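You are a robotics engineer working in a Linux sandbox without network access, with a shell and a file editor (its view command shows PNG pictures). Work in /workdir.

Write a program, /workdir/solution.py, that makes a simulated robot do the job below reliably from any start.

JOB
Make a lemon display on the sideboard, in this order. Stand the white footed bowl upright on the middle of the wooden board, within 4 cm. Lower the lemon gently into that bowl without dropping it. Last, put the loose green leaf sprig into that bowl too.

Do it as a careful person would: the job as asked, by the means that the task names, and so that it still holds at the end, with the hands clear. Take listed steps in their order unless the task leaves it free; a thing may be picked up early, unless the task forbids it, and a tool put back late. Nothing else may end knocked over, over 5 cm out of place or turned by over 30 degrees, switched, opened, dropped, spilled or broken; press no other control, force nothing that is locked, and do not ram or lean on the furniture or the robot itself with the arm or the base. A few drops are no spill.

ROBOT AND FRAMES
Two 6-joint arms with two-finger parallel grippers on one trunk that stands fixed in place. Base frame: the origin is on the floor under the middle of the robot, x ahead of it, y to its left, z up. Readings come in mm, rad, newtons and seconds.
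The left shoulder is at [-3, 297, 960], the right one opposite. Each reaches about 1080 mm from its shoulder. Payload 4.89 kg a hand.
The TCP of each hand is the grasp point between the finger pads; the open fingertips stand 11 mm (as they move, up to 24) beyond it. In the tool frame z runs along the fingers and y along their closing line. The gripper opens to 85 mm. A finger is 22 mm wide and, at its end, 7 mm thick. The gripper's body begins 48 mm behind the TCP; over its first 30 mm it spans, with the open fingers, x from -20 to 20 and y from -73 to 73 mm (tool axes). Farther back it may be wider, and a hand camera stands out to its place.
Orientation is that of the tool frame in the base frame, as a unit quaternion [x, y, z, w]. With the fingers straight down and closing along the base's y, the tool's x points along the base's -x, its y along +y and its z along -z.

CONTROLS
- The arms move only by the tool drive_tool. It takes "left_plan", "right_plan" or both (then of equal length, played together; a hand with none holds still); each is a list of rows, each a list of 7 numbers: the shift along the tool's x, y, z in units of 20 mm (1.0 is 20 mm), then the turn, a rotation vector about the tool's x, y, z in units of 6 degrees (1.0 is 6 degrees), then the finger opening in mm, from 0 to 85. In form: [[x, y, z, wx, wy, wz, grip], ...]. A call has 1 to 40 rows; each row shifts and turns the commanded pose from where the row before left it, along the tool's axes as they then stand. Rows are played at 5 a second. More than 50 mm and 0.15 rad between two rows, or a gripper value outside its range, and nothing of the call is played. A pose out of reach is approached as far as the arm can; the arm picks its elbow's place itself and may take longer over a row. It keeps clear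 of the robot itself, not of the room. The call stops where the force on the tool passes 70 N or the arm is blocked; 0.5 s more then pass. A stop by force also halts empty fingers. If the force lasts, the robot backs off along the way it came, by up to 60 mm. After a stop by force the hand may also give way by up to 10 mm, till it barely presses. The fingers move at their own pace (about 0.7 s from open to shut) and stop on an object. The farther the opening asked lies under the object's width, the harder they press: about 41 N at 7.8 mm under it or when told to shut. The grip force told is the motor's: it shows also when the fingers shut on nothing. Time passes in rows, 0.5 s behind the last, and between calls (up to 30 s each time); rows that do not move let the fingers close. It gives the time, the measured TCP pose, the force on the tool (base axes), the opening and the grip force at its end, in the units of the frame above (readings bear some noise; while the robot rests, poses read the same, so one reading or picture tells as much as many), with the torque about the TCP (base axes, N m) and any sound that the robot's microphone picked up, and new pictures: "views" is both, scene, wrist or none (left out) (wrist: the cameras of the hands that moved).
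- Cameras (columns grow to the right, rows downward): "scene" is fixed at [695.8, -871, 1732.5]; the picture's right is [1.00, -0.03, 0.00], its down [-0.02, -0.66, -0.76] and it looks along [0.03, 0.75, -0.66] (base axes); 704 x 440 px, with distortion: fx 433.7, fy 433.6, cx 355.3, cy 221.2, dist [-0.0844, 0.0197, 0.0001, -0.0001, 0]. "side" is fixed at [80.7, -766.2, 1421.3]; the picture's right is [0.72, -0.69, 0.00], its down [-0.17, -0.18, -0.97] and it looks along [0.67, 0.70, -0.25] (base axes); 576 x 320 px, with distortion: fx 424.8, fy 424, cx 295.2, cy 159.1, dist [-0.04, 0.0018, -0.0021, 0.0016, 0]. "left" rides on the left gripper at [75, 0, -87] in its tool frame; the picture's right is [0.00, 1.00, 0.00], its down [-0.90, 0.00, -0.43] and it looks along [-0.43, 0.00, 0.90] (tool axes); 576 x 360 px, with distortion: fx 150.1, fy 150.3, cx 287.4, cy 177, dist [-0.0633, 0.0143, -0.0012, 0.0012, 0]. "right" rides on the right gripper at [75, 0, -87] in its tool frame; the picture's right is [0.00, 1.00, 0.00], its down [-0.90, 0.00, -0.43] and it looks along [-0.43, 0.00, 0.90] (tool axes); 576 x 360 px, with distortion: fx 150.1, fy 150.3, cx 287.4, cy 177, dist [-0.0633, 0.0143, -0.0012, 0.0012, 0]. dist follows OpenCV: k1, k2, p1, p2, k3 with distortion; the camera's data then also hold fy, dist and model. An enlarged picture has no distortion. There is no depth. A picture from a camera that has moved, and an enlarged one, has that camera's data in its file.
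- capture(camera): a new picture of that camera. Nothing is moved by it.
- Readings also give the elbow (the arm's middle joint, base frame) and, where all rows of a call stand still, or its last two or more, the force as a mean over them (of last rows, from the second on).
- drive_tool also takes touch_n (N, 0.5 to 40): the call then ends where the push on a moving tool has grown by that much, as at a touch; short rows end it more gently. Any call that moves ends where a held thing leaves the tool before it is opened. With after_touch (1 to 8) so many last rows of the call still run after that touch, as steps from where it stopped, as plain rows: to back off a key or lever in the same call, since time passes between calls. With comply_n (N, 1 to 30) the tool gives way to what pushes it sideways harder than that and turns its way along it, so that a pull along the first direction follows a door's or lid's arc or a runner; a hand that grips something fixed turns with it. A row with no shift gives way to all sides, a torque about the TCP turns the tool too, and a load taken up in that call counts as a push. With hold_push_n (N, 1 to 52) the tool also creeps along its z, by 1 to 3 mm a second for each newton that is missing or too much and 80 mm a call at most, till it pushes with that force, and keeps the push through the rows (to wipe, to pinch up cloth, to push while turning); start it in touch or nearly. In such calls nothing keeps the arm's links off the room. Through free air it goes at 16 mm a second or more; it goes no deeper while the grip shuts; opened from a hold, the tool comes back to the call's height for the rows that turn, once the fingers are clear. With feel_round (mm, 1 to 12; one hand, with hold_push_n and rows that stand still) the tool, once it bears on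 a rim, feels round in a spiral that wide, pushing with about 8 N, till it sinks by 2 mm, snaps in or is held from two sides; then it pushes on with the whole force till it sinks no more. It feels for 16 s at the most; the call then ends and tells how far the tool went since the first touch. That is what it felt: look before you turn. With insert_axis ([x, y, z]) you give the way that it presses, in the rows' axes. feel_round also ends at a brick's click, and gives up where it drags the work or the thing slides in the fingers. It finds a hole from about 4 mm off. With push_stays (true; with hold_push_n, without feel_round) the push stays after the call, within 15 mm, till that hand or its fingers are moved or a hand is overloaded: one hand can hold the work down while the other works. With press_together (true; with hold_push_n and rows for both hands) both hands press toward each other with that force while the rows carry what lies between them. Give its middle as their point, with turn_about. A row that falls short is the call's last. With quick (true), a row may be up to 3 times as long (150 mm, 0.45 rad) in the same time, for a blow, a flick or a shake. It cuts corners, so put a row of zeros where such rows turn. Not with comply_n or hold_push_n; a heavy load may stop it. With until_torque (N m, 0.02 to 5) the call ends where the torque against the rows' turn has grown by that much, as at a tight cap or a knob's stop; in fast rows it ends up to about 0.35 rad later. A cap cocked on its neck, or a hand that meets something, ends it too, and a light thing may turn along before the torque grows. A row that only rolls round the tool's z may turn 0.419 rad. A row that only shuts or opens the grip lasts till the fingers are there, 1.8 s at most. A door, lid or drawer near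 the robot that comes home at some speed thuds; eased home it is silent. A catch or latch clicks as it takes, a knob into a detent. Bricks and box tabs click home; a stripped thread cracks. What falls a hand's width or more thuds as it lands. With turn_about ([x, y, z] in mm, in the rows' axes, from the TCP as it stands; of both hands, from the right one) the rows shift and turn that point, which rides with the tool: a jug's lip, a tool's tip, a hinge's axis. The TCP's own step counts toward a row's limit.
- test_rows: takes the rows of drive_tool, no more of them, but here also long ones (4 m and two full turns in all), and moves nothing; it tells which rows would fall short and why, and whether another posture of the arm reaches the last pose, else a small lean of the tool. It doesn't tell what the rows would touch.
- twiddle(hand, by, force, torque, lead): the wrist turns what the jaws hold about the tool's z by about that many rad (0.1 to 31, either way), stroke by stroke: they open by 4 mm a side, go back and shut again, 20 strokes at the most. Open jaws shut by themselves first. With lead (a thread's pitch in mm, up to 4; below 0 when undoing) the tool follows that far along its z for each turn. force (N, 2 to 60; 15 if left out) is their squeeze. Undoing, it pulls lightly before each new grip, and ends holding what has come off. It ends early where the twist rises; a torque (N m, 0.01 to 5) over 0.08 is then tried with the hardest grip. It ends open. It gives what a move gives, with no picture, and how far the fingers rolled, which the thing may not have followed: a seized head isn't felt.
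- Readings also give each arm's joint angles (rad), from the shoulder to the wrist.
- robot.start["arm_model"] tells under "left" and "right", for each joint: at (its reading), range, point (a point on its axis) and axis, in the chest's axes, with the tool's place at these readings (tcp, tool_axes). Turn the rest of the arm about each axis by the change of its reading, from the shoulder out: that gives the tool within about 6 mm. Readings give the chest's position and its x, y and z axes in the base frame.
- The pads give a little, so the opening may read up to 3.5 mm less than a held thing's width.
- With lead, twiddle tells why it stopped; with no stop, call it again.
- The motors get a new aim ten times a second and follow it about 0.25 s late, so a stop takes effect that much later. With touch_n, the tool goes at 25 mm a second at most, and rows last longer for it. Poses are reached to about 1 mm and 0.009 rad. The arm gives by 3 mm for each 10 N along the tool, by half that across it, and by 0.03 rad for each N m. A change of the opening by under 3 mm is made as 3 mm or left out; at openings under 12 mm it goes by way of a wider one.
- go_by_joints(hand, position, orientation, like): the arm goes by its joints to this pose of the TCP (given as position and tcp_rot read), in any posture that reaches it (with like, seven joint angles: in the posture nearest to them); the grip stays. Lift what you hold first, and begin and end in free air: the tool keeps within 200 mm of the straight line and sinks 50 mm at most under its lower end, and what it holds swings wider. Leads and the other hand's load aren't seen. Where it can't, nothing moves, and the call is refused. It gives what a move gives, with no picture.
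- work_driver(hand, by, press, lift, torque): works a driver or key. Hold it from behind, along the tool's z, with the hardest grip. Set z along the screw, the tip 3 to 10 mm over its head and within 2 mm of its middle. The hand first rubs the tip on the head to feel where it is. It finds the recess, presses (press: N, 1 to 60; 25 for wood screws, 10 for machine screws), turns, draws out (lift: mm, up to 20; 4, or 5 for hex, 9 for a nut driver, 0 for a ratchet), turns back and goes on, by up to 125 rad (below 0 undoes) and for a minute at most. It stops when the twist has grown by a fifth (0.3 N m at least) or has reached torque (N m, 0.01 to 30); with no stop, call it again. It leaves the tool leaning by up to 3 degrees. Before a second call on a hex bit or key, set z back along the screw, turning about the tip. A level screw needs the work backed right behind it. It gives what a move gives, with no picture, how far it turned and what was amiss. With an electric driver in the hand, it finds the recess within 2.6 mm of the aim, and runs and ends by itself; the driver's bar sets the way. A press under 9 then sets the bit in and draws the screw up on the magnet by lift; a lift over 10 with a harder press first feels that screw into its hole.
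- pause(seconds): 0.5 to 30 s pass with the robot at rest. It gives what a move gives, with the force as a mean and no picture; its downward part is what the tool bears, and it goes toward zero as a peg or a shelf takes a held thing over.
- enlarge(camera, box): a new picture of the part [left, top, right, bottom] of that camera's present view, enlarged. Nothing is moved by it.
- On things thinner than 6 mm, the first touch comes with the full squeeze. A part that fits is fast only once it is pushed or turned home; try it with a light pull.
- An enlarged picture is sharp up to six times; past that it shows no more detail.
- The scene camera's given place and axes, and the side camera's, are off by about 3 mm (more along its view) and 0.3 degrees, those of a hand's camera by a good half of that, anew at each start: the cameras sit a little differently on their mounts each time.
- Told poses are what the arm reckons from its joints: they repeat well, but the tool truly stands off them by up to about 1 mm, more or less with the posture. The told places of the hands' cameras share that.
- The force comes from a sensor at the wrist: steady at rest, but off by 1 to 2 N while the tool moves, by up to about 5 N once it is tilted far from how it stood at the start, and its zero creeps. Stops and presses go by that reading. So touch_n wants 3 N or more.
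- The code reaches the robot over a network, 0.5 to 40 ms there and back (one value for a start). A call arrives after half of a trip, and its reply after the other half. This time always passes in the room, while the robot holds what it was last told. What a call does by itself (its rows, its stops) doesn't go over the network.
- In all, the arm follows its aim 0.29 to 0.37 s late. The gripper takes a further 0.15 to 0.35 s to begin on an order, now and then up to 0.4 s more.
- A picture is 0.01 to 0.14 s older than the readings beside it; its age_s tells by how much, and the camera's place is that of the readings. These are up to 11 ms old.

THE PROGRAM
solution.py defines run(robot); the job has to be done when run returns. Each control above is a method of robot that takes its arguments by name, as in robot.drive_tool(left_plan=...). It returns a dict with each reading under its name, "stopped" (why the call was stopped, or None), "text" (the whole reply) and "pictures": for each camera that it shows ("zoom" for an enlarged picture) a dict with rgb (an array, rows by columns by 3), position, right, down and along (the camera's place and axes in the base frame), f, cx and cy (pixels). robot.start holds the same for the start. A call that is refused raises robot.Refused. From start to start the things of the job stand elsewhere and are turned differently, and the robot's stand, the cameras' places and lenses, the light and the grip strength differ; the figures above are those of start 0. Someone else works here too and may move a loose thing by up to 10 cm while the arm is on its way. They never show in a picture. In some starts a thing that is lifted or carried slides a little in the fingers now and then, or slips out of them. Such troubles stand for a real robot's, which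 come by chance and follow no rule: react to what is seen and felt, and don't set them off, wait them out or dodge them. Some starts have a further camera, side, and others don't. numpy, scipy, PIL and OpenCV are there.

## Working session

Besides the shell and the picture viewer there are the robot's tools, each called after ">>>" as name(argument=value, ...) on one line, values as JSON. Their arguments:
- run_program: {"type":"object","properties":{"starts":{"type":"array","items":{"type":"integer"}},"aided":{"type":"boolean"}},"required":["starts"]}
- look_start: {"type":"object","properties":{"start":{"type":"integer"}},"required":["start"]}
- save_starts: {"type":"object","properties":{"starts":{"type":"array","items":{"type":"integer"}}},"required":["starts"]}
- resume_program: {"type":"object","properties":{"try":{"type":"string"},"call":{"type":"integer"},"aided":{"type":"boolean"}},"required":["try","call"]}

Start 0 reads:
time: 0.0
left_position: [372.1, 109.8, 1315.6]
left_tcp_rot: [0.001, 1.0, 0.0, -0.001]
left_ft_force: [0.0, 0.0, 0.0]
left_moment: [0.0, 0.0, 0.0]
left_gripper_width: 85.0
left_finger_force: 0.1
left_joint angles: [0.473, -0.075, 0.0, 1.185, 1.11, 1.571, 0.471]
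left_elbow: [28.0, 428.0, 1383.9]
right_position: [408.2, -242.5, 1286.3]
right_tcp_rot: [0.0, 1.0, 0.0, 0.0]
right_ft_force: [0.0, 0.0, 0.0]
right_moment: [0.0, 0.0, 0.0]
right_gripper_width: 85.0
right_finger_force: 0.0
right_joint angles: [0.122, -0.222, 0.0, 1.389, 1.168, 1.571, 0.122]
right_elbow: [-33.0, -424.1, 1374.9]
chest position: [-0.2, 0.0, 960.0]
chest axes: [[1.0, 0.0, 0.0], [0.0, 1.0, 0.0], [0.0, 0.0, 1.0]]
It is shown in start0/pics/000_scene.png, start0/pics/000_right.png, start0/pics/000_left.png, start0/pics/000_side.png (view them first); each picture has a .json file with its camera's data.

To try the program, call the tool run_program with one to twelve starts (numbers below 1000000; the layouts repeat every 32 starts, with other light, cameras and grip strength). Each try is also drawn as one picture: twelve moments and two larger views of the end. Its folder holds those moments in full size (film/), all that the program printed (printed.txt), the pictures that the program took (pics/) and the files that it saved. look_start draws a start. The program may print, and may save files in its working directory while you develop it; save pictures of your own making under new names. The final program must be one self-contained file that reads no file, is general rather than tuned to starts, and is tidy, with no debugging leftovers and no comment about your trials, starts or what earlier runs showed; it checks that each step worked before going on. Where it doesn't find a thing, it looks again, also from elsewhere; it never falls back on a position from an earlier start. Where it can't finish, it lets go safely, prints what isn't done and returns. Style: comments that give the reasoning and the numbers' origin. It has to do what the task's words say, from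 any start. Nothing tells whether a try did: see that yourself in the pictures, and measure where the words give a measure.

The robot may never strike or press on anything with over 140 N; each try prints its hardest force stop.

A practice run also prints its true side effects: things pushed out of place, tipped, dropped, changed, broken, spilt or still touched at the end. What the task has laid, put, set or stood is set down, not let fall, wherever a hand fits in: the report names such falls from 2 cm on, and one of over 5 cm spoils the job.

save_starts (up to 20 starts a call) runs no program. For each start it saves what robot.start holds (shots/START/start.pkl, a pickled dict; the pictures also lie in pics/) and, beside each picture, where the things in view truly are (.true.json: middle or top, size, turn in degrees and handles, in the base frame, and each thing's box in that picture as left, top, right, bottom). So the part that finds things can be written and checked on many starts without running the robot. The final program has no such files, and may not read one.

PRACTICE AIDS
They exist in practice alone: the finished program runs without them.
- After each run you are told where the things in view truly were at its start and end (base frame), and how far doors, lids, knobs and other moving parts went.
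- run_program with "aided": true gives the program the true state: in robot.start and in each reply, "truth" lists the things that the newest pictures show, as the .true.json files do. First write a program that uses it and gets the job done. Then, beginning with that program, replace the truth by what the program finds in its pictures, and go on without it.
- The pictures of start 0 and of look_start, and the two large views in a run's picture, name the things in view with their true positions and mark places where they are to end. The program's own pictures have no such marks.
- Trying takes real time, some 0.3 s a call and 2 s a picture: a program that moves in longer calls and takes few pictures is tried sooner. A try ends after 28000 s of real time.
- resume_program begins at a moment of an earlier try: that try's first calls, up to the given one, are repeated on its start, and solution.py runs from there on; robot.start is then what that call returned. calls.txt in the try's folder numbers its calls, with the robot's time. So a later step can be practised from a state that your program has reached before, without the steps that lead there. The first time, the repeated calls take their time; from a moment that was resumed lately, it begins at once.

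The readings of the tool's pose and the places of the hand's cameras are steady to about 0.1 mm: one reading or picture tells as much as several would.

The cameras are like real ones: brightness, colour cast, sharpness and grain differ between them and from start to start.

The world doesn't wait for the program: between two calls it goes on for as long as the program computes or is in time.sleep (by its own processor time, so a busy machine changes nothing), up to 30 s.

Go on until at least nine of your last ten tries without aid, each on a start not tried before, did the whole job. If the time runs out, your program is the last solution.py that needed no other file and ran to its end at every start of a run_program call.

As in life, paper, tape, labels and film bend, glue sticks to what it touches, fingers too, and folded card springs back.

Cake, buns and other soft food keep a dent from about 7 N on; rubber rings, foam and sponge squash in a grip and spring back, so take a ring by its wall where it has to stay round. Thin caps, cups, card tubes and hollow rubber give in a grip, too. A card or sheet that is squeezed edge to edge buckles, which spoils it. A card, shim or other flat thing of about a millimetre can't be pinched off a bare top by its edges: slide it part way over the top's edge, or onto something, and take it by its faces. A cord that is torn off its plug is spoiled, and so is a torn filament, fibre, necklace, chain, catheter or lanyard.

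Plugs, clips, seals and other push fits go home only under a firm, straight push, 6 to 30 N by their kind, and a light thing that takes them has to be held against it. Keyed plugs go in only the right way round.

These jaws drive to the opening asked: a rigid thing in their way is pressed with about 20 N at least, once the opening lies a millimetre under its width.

```bash
cd /workdir; ls -laR . | head -50; cat start0/pics/*.json; nproc; free -g; python3 -V; pip list 2>/dev/null
```

```text
.:
total 16
drwxr-xr-x  4 agent agent 4096 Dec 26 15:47 .
drwxr-xr-x 22 root  root  4096 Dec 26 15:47 ..
drwxr-xr-x  2 agent agent 4096 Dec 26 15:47 pics
drwxr-xr-x  3 agent agent 4096 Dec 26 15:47 start0

./pics:
total 8
drwxr-xr-x 2 agent agent 4096 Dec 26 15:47 .
drwxr-xr-x 4 agent agent 4096 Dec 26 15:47 ..

./start0:
total 12
drwxr-xr-x 3 agent agent 4096 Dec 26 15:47 .
drwxr-xr-x 4 agent agent 4096 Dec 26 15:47 ..
drwxr-xr-x 2 agent agent 4096 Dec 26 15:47 pics

./start0/pics:
total 1288
drwxr-xr-x 2 agent agent   4096 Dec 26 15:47 .
drwxr-xr-x 3 agent agent   4096 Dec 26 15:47 ..
-rw-r--r-- 1 agent agent    272 Jan  1  1970 000_left.json
-rw-r--r-- 1 agent agent 286910 Jan  1  1970 000_left.png
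-rw-r--r-- 1 agent agent    274 Jan  1  1970 000_right.json
-rw-r--r-- 1 agent agent 303954 Jan  1  1970 000_right.png
-rw-r--r-- 1 agent agent    276 Jan  1  1970 000_scene.json
-rw-r--r-- 1 agent agent 427199 Jan  1  1970 000_scene.png
-rw-r--r-- 1 agent agent    273 Jan  1  1970 000_side.json
-rw-r--r-- 1 agent agent 265507 Jan  1  1970 000_side.png
{"position": [297.0, 109.1, 1403.8], "right": [0.0001, 1.0, 0.0003], "down": [0.9032, -0.0002, 0.4292], "along": [0.4292, 0.0003, -0.9032], "f": 150.1, "cx": 287.4, "cy": 177.0, "fy": 150.3, "dist": [-0.0633, 0.0143, -0.0012, 0.0012, 0], "model": "radial", "age_s": 0.113}{"position": [334.1, -241.8, 1373.4], "right": [-0.0015, 1.0, -0.0001], "down": [0.9029, 0.0014, 0.4299], "along": [0.4299, 0.0006, -0.9029], "f": 150.1, "cx": 287.4, "cy": 177.0, "fy": 150.3, "dist": [-0.0633, 0.0143, -0.0012, 0.0012, 0], "model": "radial", "age_s": 0.127}{"position": [695.8, -871.0, 1732.5], "right": [0.9994, -0.0338, 0.0], "down": [-0.0222, -0.6551, -0.7552], "along": [0.0256, 0.7548, -0.6555], "f": 433.7, "cx": 355.3, "cy": 221.2, "fy": 433.6, "dist": [-0.0844, 0.0197, 0.0001, -0.0001, 0], "model": "radial", "age_s": 0.103}{"position": [80.7, -766.2, 1421.3], "right": [0.7214, -0.6926, 0.0], "down": [-0.1701, -0.1771, -0.9694], "along": [0.6714, 0.6993, -0.2456], "f": 424.8, "cx": 295.2, "cy": 159.1, "fy": 424.0, "dist": [-0.04, 0.0018, -0.0021, 0.0016, 0], "model": "radial", "age_s": 0.126}2
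               total        used        free      shared  buff/cache   available
Mem:               3           0           3           0           0           3
Swap:              0           0           0
Python 3.13.15
```

View /workdir/start0/pics/000_scene.png

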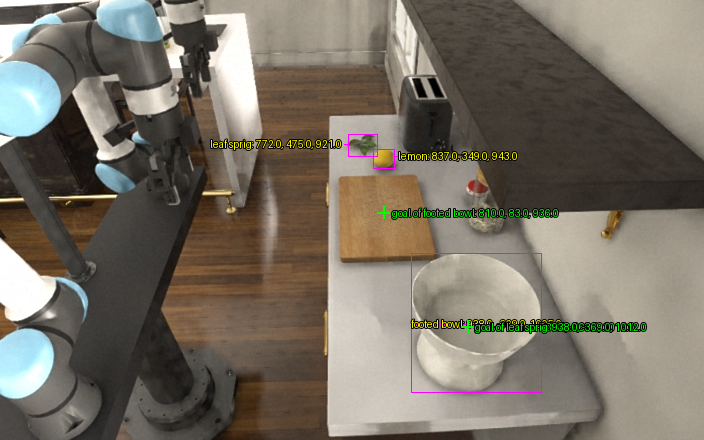

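View /workdir/start0/pics/000_right.png

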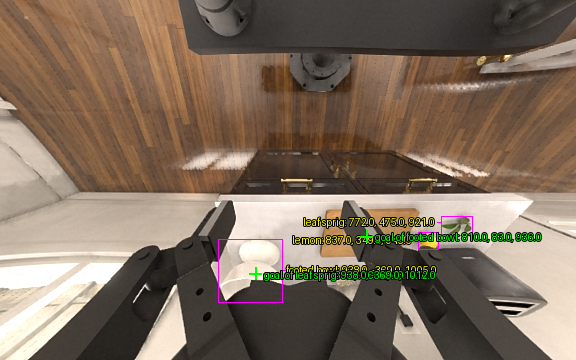

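View /workdir/start0/pics/000_left.png

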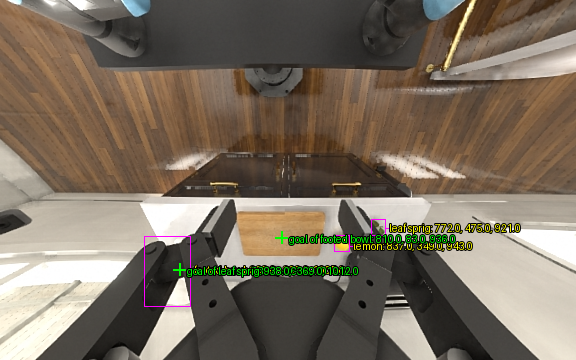

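View /workdir/start0/pics/000_side.png

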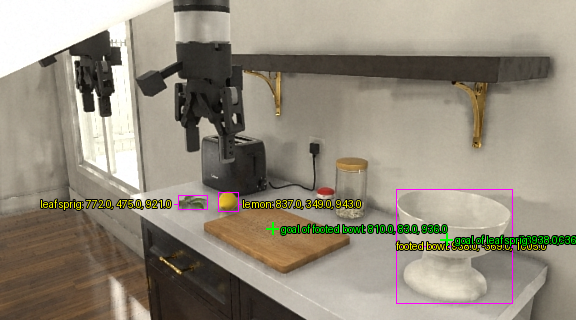

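>>> save_starts(starts=[0,1,2,3,4,5,6,7,8,9,10,11,12,13,14,15,16,17,18,19])

```text
shots/0: start.pkl, pics/000_scene.true.json, pics/000_right.true.json, pics/000_left.true.json, pics/000_side.true.json
shots/1: start.pkl, pics/000_scene.true.json, pics/000_right.true.json, pics/000_left.true.json, pics/000_side.true.json
shots/2: start.pkl, pics/000_scene.true.json, pics/000_right.true.json, pics/000_left.true.json, pics/000_side.true.json
shots/3: start.pkl, pics/000_scene.true.json, pics/000_right.true.json, pics/000_left.true.json, pics/000_side.true.json
shots/4: start.pkl, pics/000_scene.true.json, pics/000_right.true.json, pics/000_left.true.json, pics/000_side.true.json
shots/5: start.pkl, pics/000_scene.true.json, pics/000_right.true.json, pics/000_left.true.json, pics/000_side.true.json
shots/6: start.pkl, pics/000_scene.true.json, pics/000_right.true.json, pics/000_left.true.json, pics/000_side.true.json
shots/7: start.pkl, pics/000_scene.true.json, pics/000_right.true.json, pics/000_left.true.json, pics/000_side.true.json
shots/8: start.pkl, pics/000_scene.true.json, pics/000_right.true.json, pics/000_left.true.json, pics/000_side.true.json
shots/9: start.pkl, pics/000_scene.true.json, pics/000_right.true.json, pics/000_left.true.json, pics/000_side.true.json
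shots/10: start.pkl, pics/000_scene.true.json, pics/000_right.true.json, pics/000_left.true.json, pics/000_side.true.json
shots/11: start.pkl, pics/000_scene.true.json, pics/000_right.true.json, pics/000_left.true.json, pics/000_side.true.json
shots/12: start.pkl, pics/000_scene.true.json, pics/000_right.true.json, pics/000_left.true.json, pics/000_side.true.json
shots/13: start.pkl, pics/000_scene.true.json, pics/000_right.true.json, pics/000_left.true.json, pics/000_side.true.json
shots/14: start.pkl, pics/000_scene.true.json, pics/000_right.true.json, pics/000_left.true.json, pics/000_side.true.json
shots/15: start.pkl, pics/000_scene.true.json, pics/000_right.true.json, pics/000_left.true.json, pics/000_side.true.json
shots/16: start.pkl, pics/000_scene.true.json, pics/000_right.true.json, pics/000_left.true.json, pics/000_side.true.json
shots/17: start.pkl, pics/000_scene.true.json, pics/000_right.true.json, pics/000_left.true.json, pics/000_side.true.json
shots/18: start.pkl, pics/000_scene.true.json, pics/000_right.true.json, pics/000_left.true.json, pics/000_side.true.json
shots/19: start.pkl, pics/000_scene.true.json, pics/000_right.true.json, pics/000_left.true.json, pics/000_side.true.json
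```

```bash
cd /workdir; ls shots/0 shots/0/pics; cat shots/0/pics/000_scene.true.json; echo; python3 -c "
import pickle
s=pickle.load(open('shots/0/start.pkl','rb'))
for k,v in s.items():
    if k=='pictures':
        for c,p in v.items(): print(c,{a:(b if a!='rgb' else b.shape) for a,b in p.items()})
    else: print(k,':',v)
"; python3 -c "import cv2,scipy,numpy,PIL;print(cv2.__version__,scipy.__version__,numpy.__version__,PIL.__version__)"; python3 -c "import matplotlib"
```

```text
shots/0:
pics
start.pkl

shots/0/pics:
000_left.json
000_left.png
000_left.true.json
000_right.json
000_right.png
000_right.true.json
000_scene.json
000_scene.png
000_scene.true.json
000_side.json
000_side.png
000_side.true.json
{"time_s": 0.0, "things": [{"name": "footed bowl", "centre": [938.0, -369.0, 1005.0], "size": [240.0, 234.0, 181.0], "yaw": -66.0, "tilt": 0, "foot_top_z": [914.0, 1095.0], "box": [411, 253, 541, 392]}, {"name": "chopping board", "top": [810.0, 83.0, 936.0], "size": [331.0, 225.0], "yaw": 90.0}, {"name": "lemon", "centre": [837.0, 349.0, 943.0], "size": [62.0, 64.0, 80.0], "yaw": 103.0, "tilt": 96, "foot_top_z": [897.0, 988.0], "box": [373, 149, 394, 168]}, {"name": "leaf sprig", "centre": [772.0, 475.0, 921.0], "size": [139.0, 108.0, 19.0], "yaw": -91.0, "tilt": 5, "foot_top_z": [905.0, 937.0], "box": [348, 134, 377, 156]}]}
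stopped : None
text : time: 0.0
left_position: [372.1, 109.8, 1315.6]
left_tcp_rot: [0.001, 1.0, 0.0, -0.001]
left_ft_force: [0.0, 0.0, 0.0]
left_moment: [0.0, 0.0, 0.0]
left_gripper_width: 85.0
left_finger_force: 0.1
left_joint angles: [0.473, -0.075, 0.0, 1.185, 1.11, 1.571, 0.471]
left_elbow: [28.0, 428.0, 1383.9]
right_position: [408.2, -242.5, 1286.3]
right_tcp_rot: [0.0, 1.0, 0.0, 0.0]
right_ft_force: [0.0, 0.0, 0.0]
right_moment: [0.0, 0.0, 0.0]
right_gripper_width: 85.0
right_finger_force: 0.0
right_joint angles: [0.122, -0.222, 0.0, 1.389, 1.168, 1.571, 0.122]
right_elbow: [-33.0, -424.1, 1374.9]
chest position: [-0.2, 0.0, 960.0]
chest axes: [[1.0, 0.0, 0.0], [0.0, 1.0, 0.0], [0.0, 0.0, 1.0]]
time : 0.0
left_position : [372.1, 109.8, 1315.6]
left_tcp_rot : [0.001, 1.0, 0.0, -0.001]
left_ft_force : [0.0, 0.0, 0.0]
left_moment : [0.0, 0.0, 0.0]
left_gripper_width : 85.0
left_finger_force : 0.1
left_joint angles : [0.473, -0.075, 0.0, 1.185, 1.11, 1.571, 0.471]
left_elbow : [28.0, 428.0, 1383.9]
right_position : [408.2, -242.5, 1286.3]
right_tcp_rot : [0.0, 1.0, 0.0, 0.0]
right_ft_force : [0.0, 0.0, 0.0]
right_moment : [0.0, 0.0, 0.0]
right_gripper_width : 85.0
right_finger_force : 0.0
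right_joint angles : [0.122, -0.222, 0.0, 1.389, 1.168, 1.571, 0.122]
right_elbow : [-33.0, -424.1, 1374.9]
chest position : [-0.2, 0.0, 960.0]
chest axes : [[1.0, 0.0, 0.0], [0.0, 1.0, 0.0], [0.0, 0.0, 1.0]]
scene {'position': array([ 695.8, -871. , 1732.5]), 'right': array([ 0.9994, -0.0338,  0.    ]), 'down': array([-0.0222, -0.6551, -0.7552]), 'along': array([ 0.0256,  0.7548, -0.6555]), 'f': 433.7, 'cx': 355.3, 'cy': 221.2, 'fy': 433.6, 'dist': array([-0.0844,  0.0197,  0.0001, -0.0001,  0.    ]), 'model': 'radial', 'age_s': 0.103, 'rgb': (440, 704, 3)}
right {'position': array([ 334.1, -241.8, 1373.4]), 'right': array([-1.5e-03,  1.0e+00, -1.0e-04]), 'down': array([0.9029, 0.0014, 0.4299]), 'along': array([ 4.299e-01,  6.000e-04, -9.029e-01]), 'f': 150.1, 'cx': 287.4, 'cy': 177.0, 'fy': 150.3, 'dist': array([-0.0633,  0.0143, -0.0012,  0.0012,  0.    ]), 'model': 'radial', 'age_s': 0.127, 'rgb': (360, 576, 3)}
left {'position': array([ 297. ,  109.1, 1403.8]), 'right': array([1.e-04, 1.e+00, 3.e-04]), 'down': array([ 9.032e-01, -2.000e-04,  4.292e-01]), 'along': array([ 4.292e-01,  3.000e-04, -9.032e-01]), 'f': 150.1, 'cx': 287.4, 'cy': 177.0, 'fy': 150.3, 'dist': array([-0.0633,  0.0143, -0.0012,  0.0012,  0.    ]), 'model': 'radial', 'age_s': 0.113, 'rgb': (360, 576, 3)}
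side {'position': array([  80.7, -766.2, 1421.3]), 'right': array([ 0.7214, -0.6926,  0.    ]), 'down': array([-0.1701, -0.1771, -0.9694]), 'along': array([ 0.6714,  0.6993, -0.2456]), 'f': 424.8, 'cx': 295.2, 'cy': 159.1, 'fy': 424.0, 'dist': array([-0.04  ,  0.0018, -0.0021,  0.0016,  0.    ]), 'model': 'radial', 'age_s': 0.126, 'rgb': (320, 576, 3)}
arm_model : {'left': {'at': [0.47264, -0.07505, 0.0, 1.18578, 1.10985, 1.57045, 0.47159], 'range': [[-2.96706, 2.96706], [-1.65806, 1.95477], [0.0, 0.0], [0.03491, 2.86234], [-1.15192, 4.76475], [-2.96706, 2.96706], [-3.05433, 3.05433]], 'point': [[60.0, 420.0, 0.0], [-2.8, 297.1, 0.0], [-2.8, 297.1, 0.0], [28.5, 428.3, 423.8], [341.2, 268.3, 597.8], [283.4, 155.3, 597.8], [372.3, 109.8, 497.7]], 'axis': [[0.0, 0.0, -1.0], [0.4553, 0.8904, 0.0], [0.0, 0.0, 0.0], [0.4553, 0.8904, 0.0], [-0.4553, -0.8904, 0.0], [0.8904, -0.4553, -0.0009], [0.001, -0.0001, 1.0]], 'slides': [False, False, False, False, False, False, False], 'tcp': [372.2, 109.8, 355.7], 'tool_axes': [[-1.0, 0.0011, 0.001], [0.0011, 1.0, 0.0001], [-0.001, 0.0001, -1.0]]}, 'right': {'at': [0.122, -0.22078, 0.0, 1.38876, 1.16763, 1.5708, 0.12182], 'range': [[-2.96706, 2.96706], [-1.65806, 1.95477], [0.0, 0.0], [0.03491, 2.86234], [-1.15192, 4.76475], [-2.96706, 2.96706], [-3.05433, 3.05433]], 'point': [[60.0, -420.0, 0.0], [43.2, -283.0, 0.0], [43.2, -283.0, 0.0], [-33.2, -424.4, 414.7], [324.7, -380.5, 568.4], [309.2, -254.4, 568.4], [408.5, -242.3, 468.3]], 'axis': [[0.0, 0.0, 1.0], [-0.1218, 0.9926, 0.0], [0.0, 0.0, 0.0], [-0.1218, 0.9926, 0.0], [0.1218, -0.9926, 0.0], [-0.9926, -0.1218, 0.0004], [-0.0003, -0.0001, -1.0]], 'slides': [False, False, False, False, False, False, False], 'tcp': [408.4, -242.3, 326.3], 'tool_axes': [[-1.0, -0.0003, 0.0003], [-0.0003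, 1.0, -0.0001], [-0.0003, -0.0001, -1.0]]}}
4.12.0 1.16.1 2.3.5 12.3.0Traceback (most recent call last):
  File "<string>", line 1, in <module>
    import matplotlib
ModuleNotFoundError: No module named 'matplotlib'
```

```bash
cd /workdir; cat > show_truth.py <<'E'
import json,glob,pickle,sys,os
for s in sorted(int(x) for x in os.listdir('shots')):
    st=pickle.load(open(f'shots/{s}/start.pkl','rb'))
    T={}
    for f in glob.glob(f'shots/{s}/pics/*.true.json'):
        for t in json.load(open(f))['things']: T[t['name']]=t
    print(s,list(st['pictures']),st['chest position'],st['pictures']['scene']['position'],st['left_position'],st['right_position'])
    for n,t in T.items(): print('    ',n,{k:v for k,v in t.items() if k not in('name','box')})
E
python3 show_truth.py
python3 -c "
import pickle,numpy as np
from PIL import Image
for k in range(2):
  W=Image.new('RGB',(704*3,440*3))
  for i in range(9):
    s=pickle.load(open(f'shots/{k*9+i}/start.pkl','rb'))
    W.paste(Image.fromarray(s['pictures']['scene']['rgb']),((i%3)*704,(i//3)*440))
  W.save(f'm{k}.png')
"
```

```text
0 ['scene', 'right', 'left', 'side'] [-0.2, 0.0, 960.0] [ 695.8 -871.  1732.5] [372.1, 109.8, 1315.6] [408.2, -242.5, 1286.3]
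     footed bowl {'centre': [938.0, -369.0, 1005.0], 'size': [240.0, 234.0, 181.0], 'yaw': -66.0, 'tilt': 0, 'foot_top_z': [914.0, 1095.0]}
     chopping board {'top': [810.0, 83.0, 936.0], 'size': [331.0, 225.0], 'yaw': 90.0}
     lemon {'centre': [837.0, 349.0, 943.0], 'size': [62.0, 64.0, 80.0], 'yaw': 103.0, 'tilt': 96, 'foot_top_z': [897.0, 988.0]}
     leaf sprig {'centre': [772.0, 475.0, 921.0], 'size': [139.0, 108.0, 19.0], 'yaw': -91.0, 'tilt': 5, 'foot_top_z': [905.0, 937.0]}
1 ['scene', 'right', 'left', 'side'] [0.1, 0.0, 960.0] [  139.2 -1084.5  1814. ] [381.9, 68.8, 1286.7] [385.6, -275.9, 1286.7]
     footed bowl {'centre': [1022.0, -456.0, 1005.0], 'size': [240.0, 234.0, 181.0], 'yaw': -1.0, 'tilt': 0, 'foot_top_z': [914.0, 1095.0]}
     chopping board {'top': [866.0, -125.0, 936.0], 'size': [331.0, 225.0], 'yaw': 91.0}
     lemon {'centre': [881.0, 130.0, 942.0], 'size': [62.0, 64.0, 80.0], 'yaw': 163.0, 'tilt': 112, 'foot_top_z': [886.0, 998.0]}
     leaf sprig {'centre': [721.0, 274.0, 921.0], 'size': [139.0, 108.0, 19.0], 'yaw': -16.0, 'tilt': 5, 'foot_top_z': [905.0, 937.0]}
2 ['scene', 'right', 'left', 'side'] [0.2, 0.1, 959.9] [  375.2 -1050.6  1957.1] [362.9, 136.4, 1286.6] [348.2, -171.2, 1323.3]
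     footed bowl {'centre': [773.0, -351.0, 1005.0], 'size': [240.0, 234.0, 181.0], 'yaw': -91.0, 'tilt': 0, 'foot_top_z': [914.0, 1095.0]}
     chopping board {'top': [885.0, -26.0, 936.0], 'size': [331.0, 225.0], 'yaw': 90.0}
     lemon {'centre': [1075.0, 413.0, 943.0], 'size': [62.0, 64.0, 80.0], 'yaw': -69.0, 'tilt': 96, 'foot_top_z': [897.0, 988.0]}
     leaf sprig {'centre': [802.0, 492.0, 921.0], 'size': [139.0, 108.0, 19.0], 'yaw': 42.0, 'tilt': 5, 'foot_top_z': [905.0, 937.0]}
3 ['scene', 'right', 'left', 'side'] [-0.0, 0.0, 960.0] [ 595.2 -819.4 1840.5] [371.3, 112.1, 1286.4] [349.7, -169.8, 1336.2]
     footed bowl {'centre': [945.0, -397.0, 1005.0], 'size': [240.0, 234.0, 181.0], 'yaw': -53.0, 'tilt': 0, 'foot_top_z': [914.0, 1095.0]}
     chopping board {'top': [752.0, 60.0, 936.0], 'size': [331.0, 225.0], 'yaw': -178.0}
     lemon {'centre': [777.0, 354.0, 943.0], 'size': [62.0, 64.0, 80.0], 'yaw': 87.0, 'tilt': 96, 'foot_top_z': [897.0, 988.0]}
     leaf sprig {'centre': [658.0, 540.0, 921.0], 'size': [139.0, 108.0, 19.0], 'yaw': -94.0, 'tilt': 5, 'foot_top_z': [905.0, 937.0]}
4 ['scene', 'right', 'left', 'side'] [-0.0, 0.1, 960.0] [ 219.8 -647.4 2035.2] [380.5, 77.7, 1344.6] [330.0, -656.9, 1286.8]
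     footed bowl {'centre': [875.0, -404.0, 1005.0], 'size': [240.0, 234.0, 181.0], 'yaw': 15.0, 'tilt': 0, 'foot_top_z': [914.0, 1095.0]}
     chopping board {'top': [750.0, -26.0, 936.0], 'size': [331.0, 225.0], 'yaw': -177.0}
     lemon {'centre': [1046.0, 318.0, 943.0], 'size': [62.0, 64.0, 80.0], 'yaw': -49.0, 'tilt': 76, 'foot_top_z': [890.0, 996.0]}
     leaf sprig {'centre': [782.0, 364.0, 921.0], 'size': [139.0, 108.0, 19.0], 'yaw': 75.0, 'tilt': 5, 'foot_top_z': [905.0, 937.0]}
5 ['scene', 'right', 'left', 'side'] [0.1, -0.1, 960.0] [ 296.7  606.5 1887.6] [353.5, 159.9, 1355.1] [362.0, -140.1, 1342.4]
     footed bowl {'centre': [911.0, -352.0, 1005.0], 'size': [240.0, 234.0, 181.0], 'yaw': -92.0, 'tilt': 0, 'foot_top_z': [914.0, 1095.0]}
     chopping board {'top': [739.0, 40.0, 936.0], 'size': [331.0, 225.0], 'yaw': -89.0}
     lemon {'centre': [962.0, 192.0, 943.0], 'size': [62.0, 64.0, 80.0], 'yaw': -128.0, 'tilt': 96, 'foot_top_z': [897.0, 988.0]}
     leaf sprig {'centre': [740.0, 416.0, 921.0], 'size': [139.0, 108.0, 19.0], 'yaw': 144.0, 'tilt': 5, 'foot_top_z': [905.0, 937.0]}
6 ['scene', 'right', 'left', 'side'] [0.1, 0.1, 959.9] [ 396.8  874.2 2241.9] [364.9, 133.0, 1287.0] [419.3, -219.4, 1286.1]
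     footed bowl {'centre': [971.0, -304.0, 1005.0], 'size': [240.0, 234.0, 181.0], 'yaw': 10.0, 'tilt': 0, 'foot_top_z': [914.0, 1095.0]}
     chopping board {'top': [833.0, 5.0, 936.0], 'size': [331.0, 225.0], 'yaw': -174.0}
     lemon {'centre': [1061.0, 247.0, 944.0], 'size': [62.0, 64.0, 80.0], 'yaw': -92.0, 'tilt': 106, 'foot_top_z': [902.0, 986.0]}
     leaf sprig {'centre': [765.0, 507.0, 921.0], 'size': [139.0, 108.0, 19.0], 'yaw': -69.0, 'tilt': 5, 'foot_top_z': [905.0, 937.0]}
7 ['scene', 'right', 'left', 'side'] [-0.2, -0.1, 959.9] [ 175.7 -671.9 1632.4] [358.4, 148.2, 1286.2] [361.8, -140.3, 1330.6]
     footed bowl {'centre': [819.0, -306.0, 1005.0], 'size': [240.0, 234.0, 181.0], 'yaw': 173.0, 'tilt': 0, 'foot_top_z': [914.0, 1095.0]}
     chopping board {'top': [693.0, 37.0, 936.0], 'size': [331.0, 225.0], 'yaw': -171.0}
     lemon {'centre': [945.0, 287.0, 943.0], 'size': [62.0, 64.0, 80.0], 'yaw': 31.0, 'tilt': 47, 'foot_top_z': [884.0, 1002.0]}
     leaf sprig {'centre': [698.0, 359.0, 921.0], 'size': [139.0, 108.0, 19.0], 'yaw': -61.0, 'tilt': 5, 'foot_top_z': [905.0, 937.0]}
8 ['scene', 'right', 'left', 'side'] [-0.1, 0.2, 960.2] [ 440.4  985.9 2230.8] [354.9, 157.1, 1343.9] [357.0, -626.9, 1286.7]
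     footed bowl {'centre': [827.0, -340.0, 1005.0], 'size': [240.0, 234.0, 181.0], 'yaw': 153.0, 'tilt': 0, 'foot_top_z': [914.0, 1095.0]}
     chopping board {'top': [808.0, 108.0, 936.0], 'size': [331.0, 225.0], 'yaw': -86.0}
     lemon {'centre': [781.0, 411.0, 942.0], 'size': [62.0, 64.0, 80.0], 'yaw': 83.0, 'tilt': 112, 'foot_top_z': [886.0, 998.0]}
     leaf sprig {'centre': [710.0, 497.0, 921.0], 'size': [139.0, 108.0, 19.0], 'yaw': -90.0, 'tilt': 5, 'foot_top_z': [905.0, 937.0]}
9 ['scene', 'right', 'left', 'side'] [-0.1, -0.2, 959.9] [ 417.2 -628.4 1928.7] [365.8, 129.7, 1287.0] [400.5, -254.7, 1285.9]
     footed bowl {'centre': [792.0, -398.0, 1005.0], 'size': [240.0, 234.0, 181.0], 'yaw': 160.0, 'tilt': 0, 'foot_top_z': [914.0, 1095.0]}
     chopping board {'top': [787.0, 35.0, 936.0], 'size': [331.0, 225.0], 'yaw': 177.0}
     lemon {'centre': [735.0, 369.0, 943.0], 'size': [62.0, 64.0, 80.0], 'yaw': -105.0, 'tilt': 96, 'foot_top_z': [897.0, 988.0]}
     leaf sprig {'centre': [763.0, 306.0, 921.0], 'size': [139.0, 108.0, 19.0], 'yaw': 163.0, 'tilt': 5, 'foot_top_z': [905.0, 937.0]}
10 ['scene', 'right', 'left', 'side'] [-0.1, -0.0, 960.2] [ 467.1 -712.8 2006.4] [373.1, 109.8, 1345.5] [343.2, -182.9, 1358.0]
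     footed bowl {'centre': [721.0, -408.0, 1005.0], 'size': [240.0, 234.0, 181.0], 'yaw': 163.0, 'tilt': 0, 'foot_top_z': [914.0, 1095.0]}
     chopping board {'top': [736.0, -51.0, 936.0], 'size': [331.0, 225.0], 'yaw': -83.0}
     lemon {'centre': [757.0, 216.0, 942.0], 'size': [62.0, 64.0, 80.0], 'yaw': 90.0, 'tilt': 112, 'foot_top_z': [886.0, 998.0]}
     leaf sprig {'centre': [887.0, 326.0, 921.0], 'size': [139.0, 108.0, 19.0], 'yaw': 1.0, 'tilt': 5, 'foot_top_z': [905.0, 937.0]}
11 ['scene', 'right', 'left', 'side'] [0.0, 0.0, 960.1] [ 427.7 -775.4 1839.4] [383.3, 66.2, 1285.9] [352.7, -317.2, 1364.2]
     footed bowl {'centre': [841.0, -465.0, 1005.0], 'size': [240.0, 234.0, 181.0], 'yaw': -92.0, 'tilt': 0, 'foot_top_z': [914.0, 1095.0]}
     chopping board {'top': [818.0, -172.0, 936.0], 'size': [331.0, 225.0], 'yaw': -172.0}
     lemon {'centre': [1047.0, 132.0, 943.0], 'size': [62.0, 64.0, 80.0], 'yaw': -10.0, 'tilt': 90, 'foot_top_z': [900.0, 986.0]}
     leaf sprig {'centre': [736.0, 268.0, 921.0], 'size': [139.0, 108.0, 19.0], 'yaw': 8.0, 'tilt': 5, 'foot_top_z': [905.0, 937.0]}
12 ['scene', 'right', 'left', 'side'] [0.1, -0.0, 960.0] [  803.4 -1113.7  1896.9] [361.0, 141.4, 1340.2] [408.7, -239.1, 1286.0]
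     footed bowl {'centre': [803.0, -345.0, 1005.0], 'size': [240.0, 234.0, 181.0], 'yaw': -93.0, 'tilt': 0, 'foot_top_z': [914.0, 1095.0]}
     chopping board {'top': [712.0, -15.0, 936.0], 'size': [331.0, 225.0], 'yaw': -95.0}
     lemon {'centre': [745.0, 353.0, 943.0], 'size': [62.0, 64.0, 80.0], 'yaw': 75.0, 'tilt': 96, 'foot_top_z': [897.0, 988.0]}
     leaf sprig {'centre': [668.0, 480.0, 921.0], 'size': [139.0, 108.0, 19.0], 'yaw': -103.0, 'tilt': 5, 'foot_top_z': [905.0, 937.0]}
13 ['scene', 'right', 'left', 'side'] [-0.0, -0.0, 959.9] [ 520.3 -728.  1962.4] [372.5, 108.5, 1322.5] [412.0, -234.6, 1286.0]
     footed bowl {'centre': [730.0, -472.0, 1005.0], 'size': [240.0, 234.0, 181.0], 'yaw': 0.0, 'tilt': 0, 'foot_top_z': [914.0, 1095.0]}
     chopping board {'top': [705.0, -82.0, 936.0], 'size': [331.0, 225.0], 'yaw': -104.0}
     lemon {'centre': [870.0, 154.0, 943.0], 'size': [62.0, 64.0, 80.0], 'yaw': 173.0, 'tilt': 96, 'foot_top_z': [897.0, 988.0]}
     leaf sprig {'centre': [700.0, 353.0, 921.0], 'size': [139.0, 108.0, 19.0], 'yaw': 125.0, 'tilt': 5, 'foot_top_z': [905.0, 937.0]}
14 ['scene', 'right', 'left', 'side'] [0.1, -0.0, 960.0] [ 613.7 -648.7 1927.2] [370.6, 113.6, 1286.8] [417.0, -225.0, 1285.6]
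     footed bowl {'centre': [788.0, -346.0, 1005.0], 'size': [240.0, 234.0, 181.0], 'yaw': -173.0, 'tilt': 0, 'foot_top_z': [914.0, 1095.0]}
     chopping board {'top': [749.0, 10.0, 936.0], 'size': [331.0, 225.0], 'yaw': 78.0}
     lemon {'centre': [848.0, 418.0, 943.0], 'size': [62.0, 64.0, 80.0], 'yaw': -24.0, 'tilt': 90, 'foot_top_z': [900.0, 987.0]}
     leaf sprig {'centre': [655.0, 480.0, 921.0], 'size': [139.0, 108.0, 19.0], 'yaw': -92.0, 'tilt': 5, 'foot_top_z': [905.0, 937.0]}
15 ['scene', 'right', 'left', 'side'] [0.0, -0.0, 960.2] [ 601.2 -869.8 1760.5] [365.3, 131.1, 1286.3] [412.4, -234.0, 1286.8]
     footed bowl {'centre': [767.0, -430.0, 1005.0], 'size': [240.0, 234.0, 181.0], 'yaw': 179.0, 'tilt': 0, 'foot_top_z': [914.0, 1095.0]}
     chopping board {'top': [760.0, -10.0, 936.0], 'size': [331.0, 225.0], 'yaw': 90.0}
     lemon {'centre': [950.0, 331.0, 943.0], 'size': [62.0, 64.0, 80.0], 'yaw': 49.0, 'tilt': 96, 'foot_top_z': [897.0, 988.0]}
     leaf sprig {'centre': [691.0, 487.0, 921.0], 'size': [139.0, 108.0, 19.0], 'yaw': 178.0, 'tilt': 5, 'foot_top_z': [905.0, 937.0]}
16 ['scene', 'right', 'left', 'side'] [-0.1, 0.1, 960.1] [ 786.3 -490.9 1962.2] [332.5, 200.9, 1350.2] [368.6, -123.5, 1317.6]
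     footed bowl {'centre': [741.0, -229.0, 1005.0], 'size': [240.0, 234.0, 181.0], 'yaw': 176.0, 'tilt': 0, 'foot_top_z': [914.0, 1095.0]}
     chopping board {'top': [743.0, 157.0, 936.0], 'size': [331.0, 225.0], 'yaw': 178.0}
     lemon {'centre': [752.0, 318.0, 942.0], 'size': [62.0, 64.0, 80.0], 'yaw': 124.0, 'tilt': 112, 'foot_top_z': [886.0, 998.0]}
     leaf sprig {'centre': [690.0, 636.0, 921.0], 'size': [139.0, 108.0, 19.0], 'yaw': 176.0, 'tilt': 5, 'foot_top_z': [905.0, 937.0]}
17 ['scene', 'right', 'left', 'side'] [-0.1, 0.1, 960.0] [ 715.5  584.5 1940.6] [368.8, 121.6, 1286.4] [395.0, -262.0, 1286.4]
     footed bowl {'centre': [841.0, -400.0, 1005.0], 'size': [240.0, 234.0, 181.0], 'yaw': 7.0, 'tilt': 0, 'foot_top_z': [914.0, 1095.0]}
     chopping board {'top': [799.0, -90.0, 936.0], 'size': [331.0, 225.0], 'yaw': 0.0}
     lemon {'centre': [812.0, 373.0, 943.0], 'size': [62.0, 64.0, 80.0], 'yaw': 81.0, 'tilt': 76, 'foot_top_z': [890.0, 996.0]}
     leaf sprig {'centre': [695.0, 256.0, 921.0], 'size': [139.0, 108.0, 19.0], 'yaw': 85.0, 'tilt': 5, 'foot_top_z': [905.0, 937.0]}
18 ['scene', 'right', 'left', 'side'] [-0.1, -0.2, 959.8] [ 236.5  427.1 1931.2] [350.3, 167.0, 1286.3] [357.6, -150.5, 1339.3]
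     footed bowl {'centre': [915.0, -295.0, 1005.0], 'size': [240.0, 234.0, 181.0], 'yaw': 93.0, 'tilt': 0, 'foot_top_z': [914.0, 1095.0]}
     chopping board {'top': [778.0, 124.0, 936.0], 'size': [331.0, 225.0], 'yaw': 168.0}
     lemon {'centre': [870.0, 304.0, 942.0], 'size': [62.0, 64.0, 80.0], 'yaw': 159.0, 'tilt': 112, 'foot_top_z': [886.0, 998.0]}
     leaf sprig {'centre': [664.0, 437.0, 921.0], 'size': [139.0, 108.0, 19.0], 'yaw': -4.0, 'tilt': 5, 'foot_top_z': [905.0, 938.0]}
19 ['scene', 'right', 'left', 'side'] [-0.0, 0.0, 960.0] [ 531.6  817.2 1973.2] [359.2, 147.4, 1286.5] [416.0, -227.8, 1286.1]
     footed bowl {'centre': [769.0, -368.0, 1005.0], 'size': [240.0, 234.0, 181.0], 'yaw': 103.0, 'tilt': 0, 'foot_top_z': [914.0, 1095.0]}
     chopping board {'top': [707.0, -13.0, 936.0], 'size': [331.0, 225.0], 'yaw': 88.0}
     lemon {'centre': [838.0, 585.0, 943.0], 'size': [62.0, 64.0, 80.0], 'yaw': -23.0, 'tilt': 136, 'foot_top_z': [885.0, 1002.0]}
     leaf sprig {'centre': [668.0, 426.0, 921.0], 'size': [139.0, 108.0, 19.0], 'yaw': 37.0, 'tilt': 6, 'foot_top_z': [904.0, 939.0]}
```

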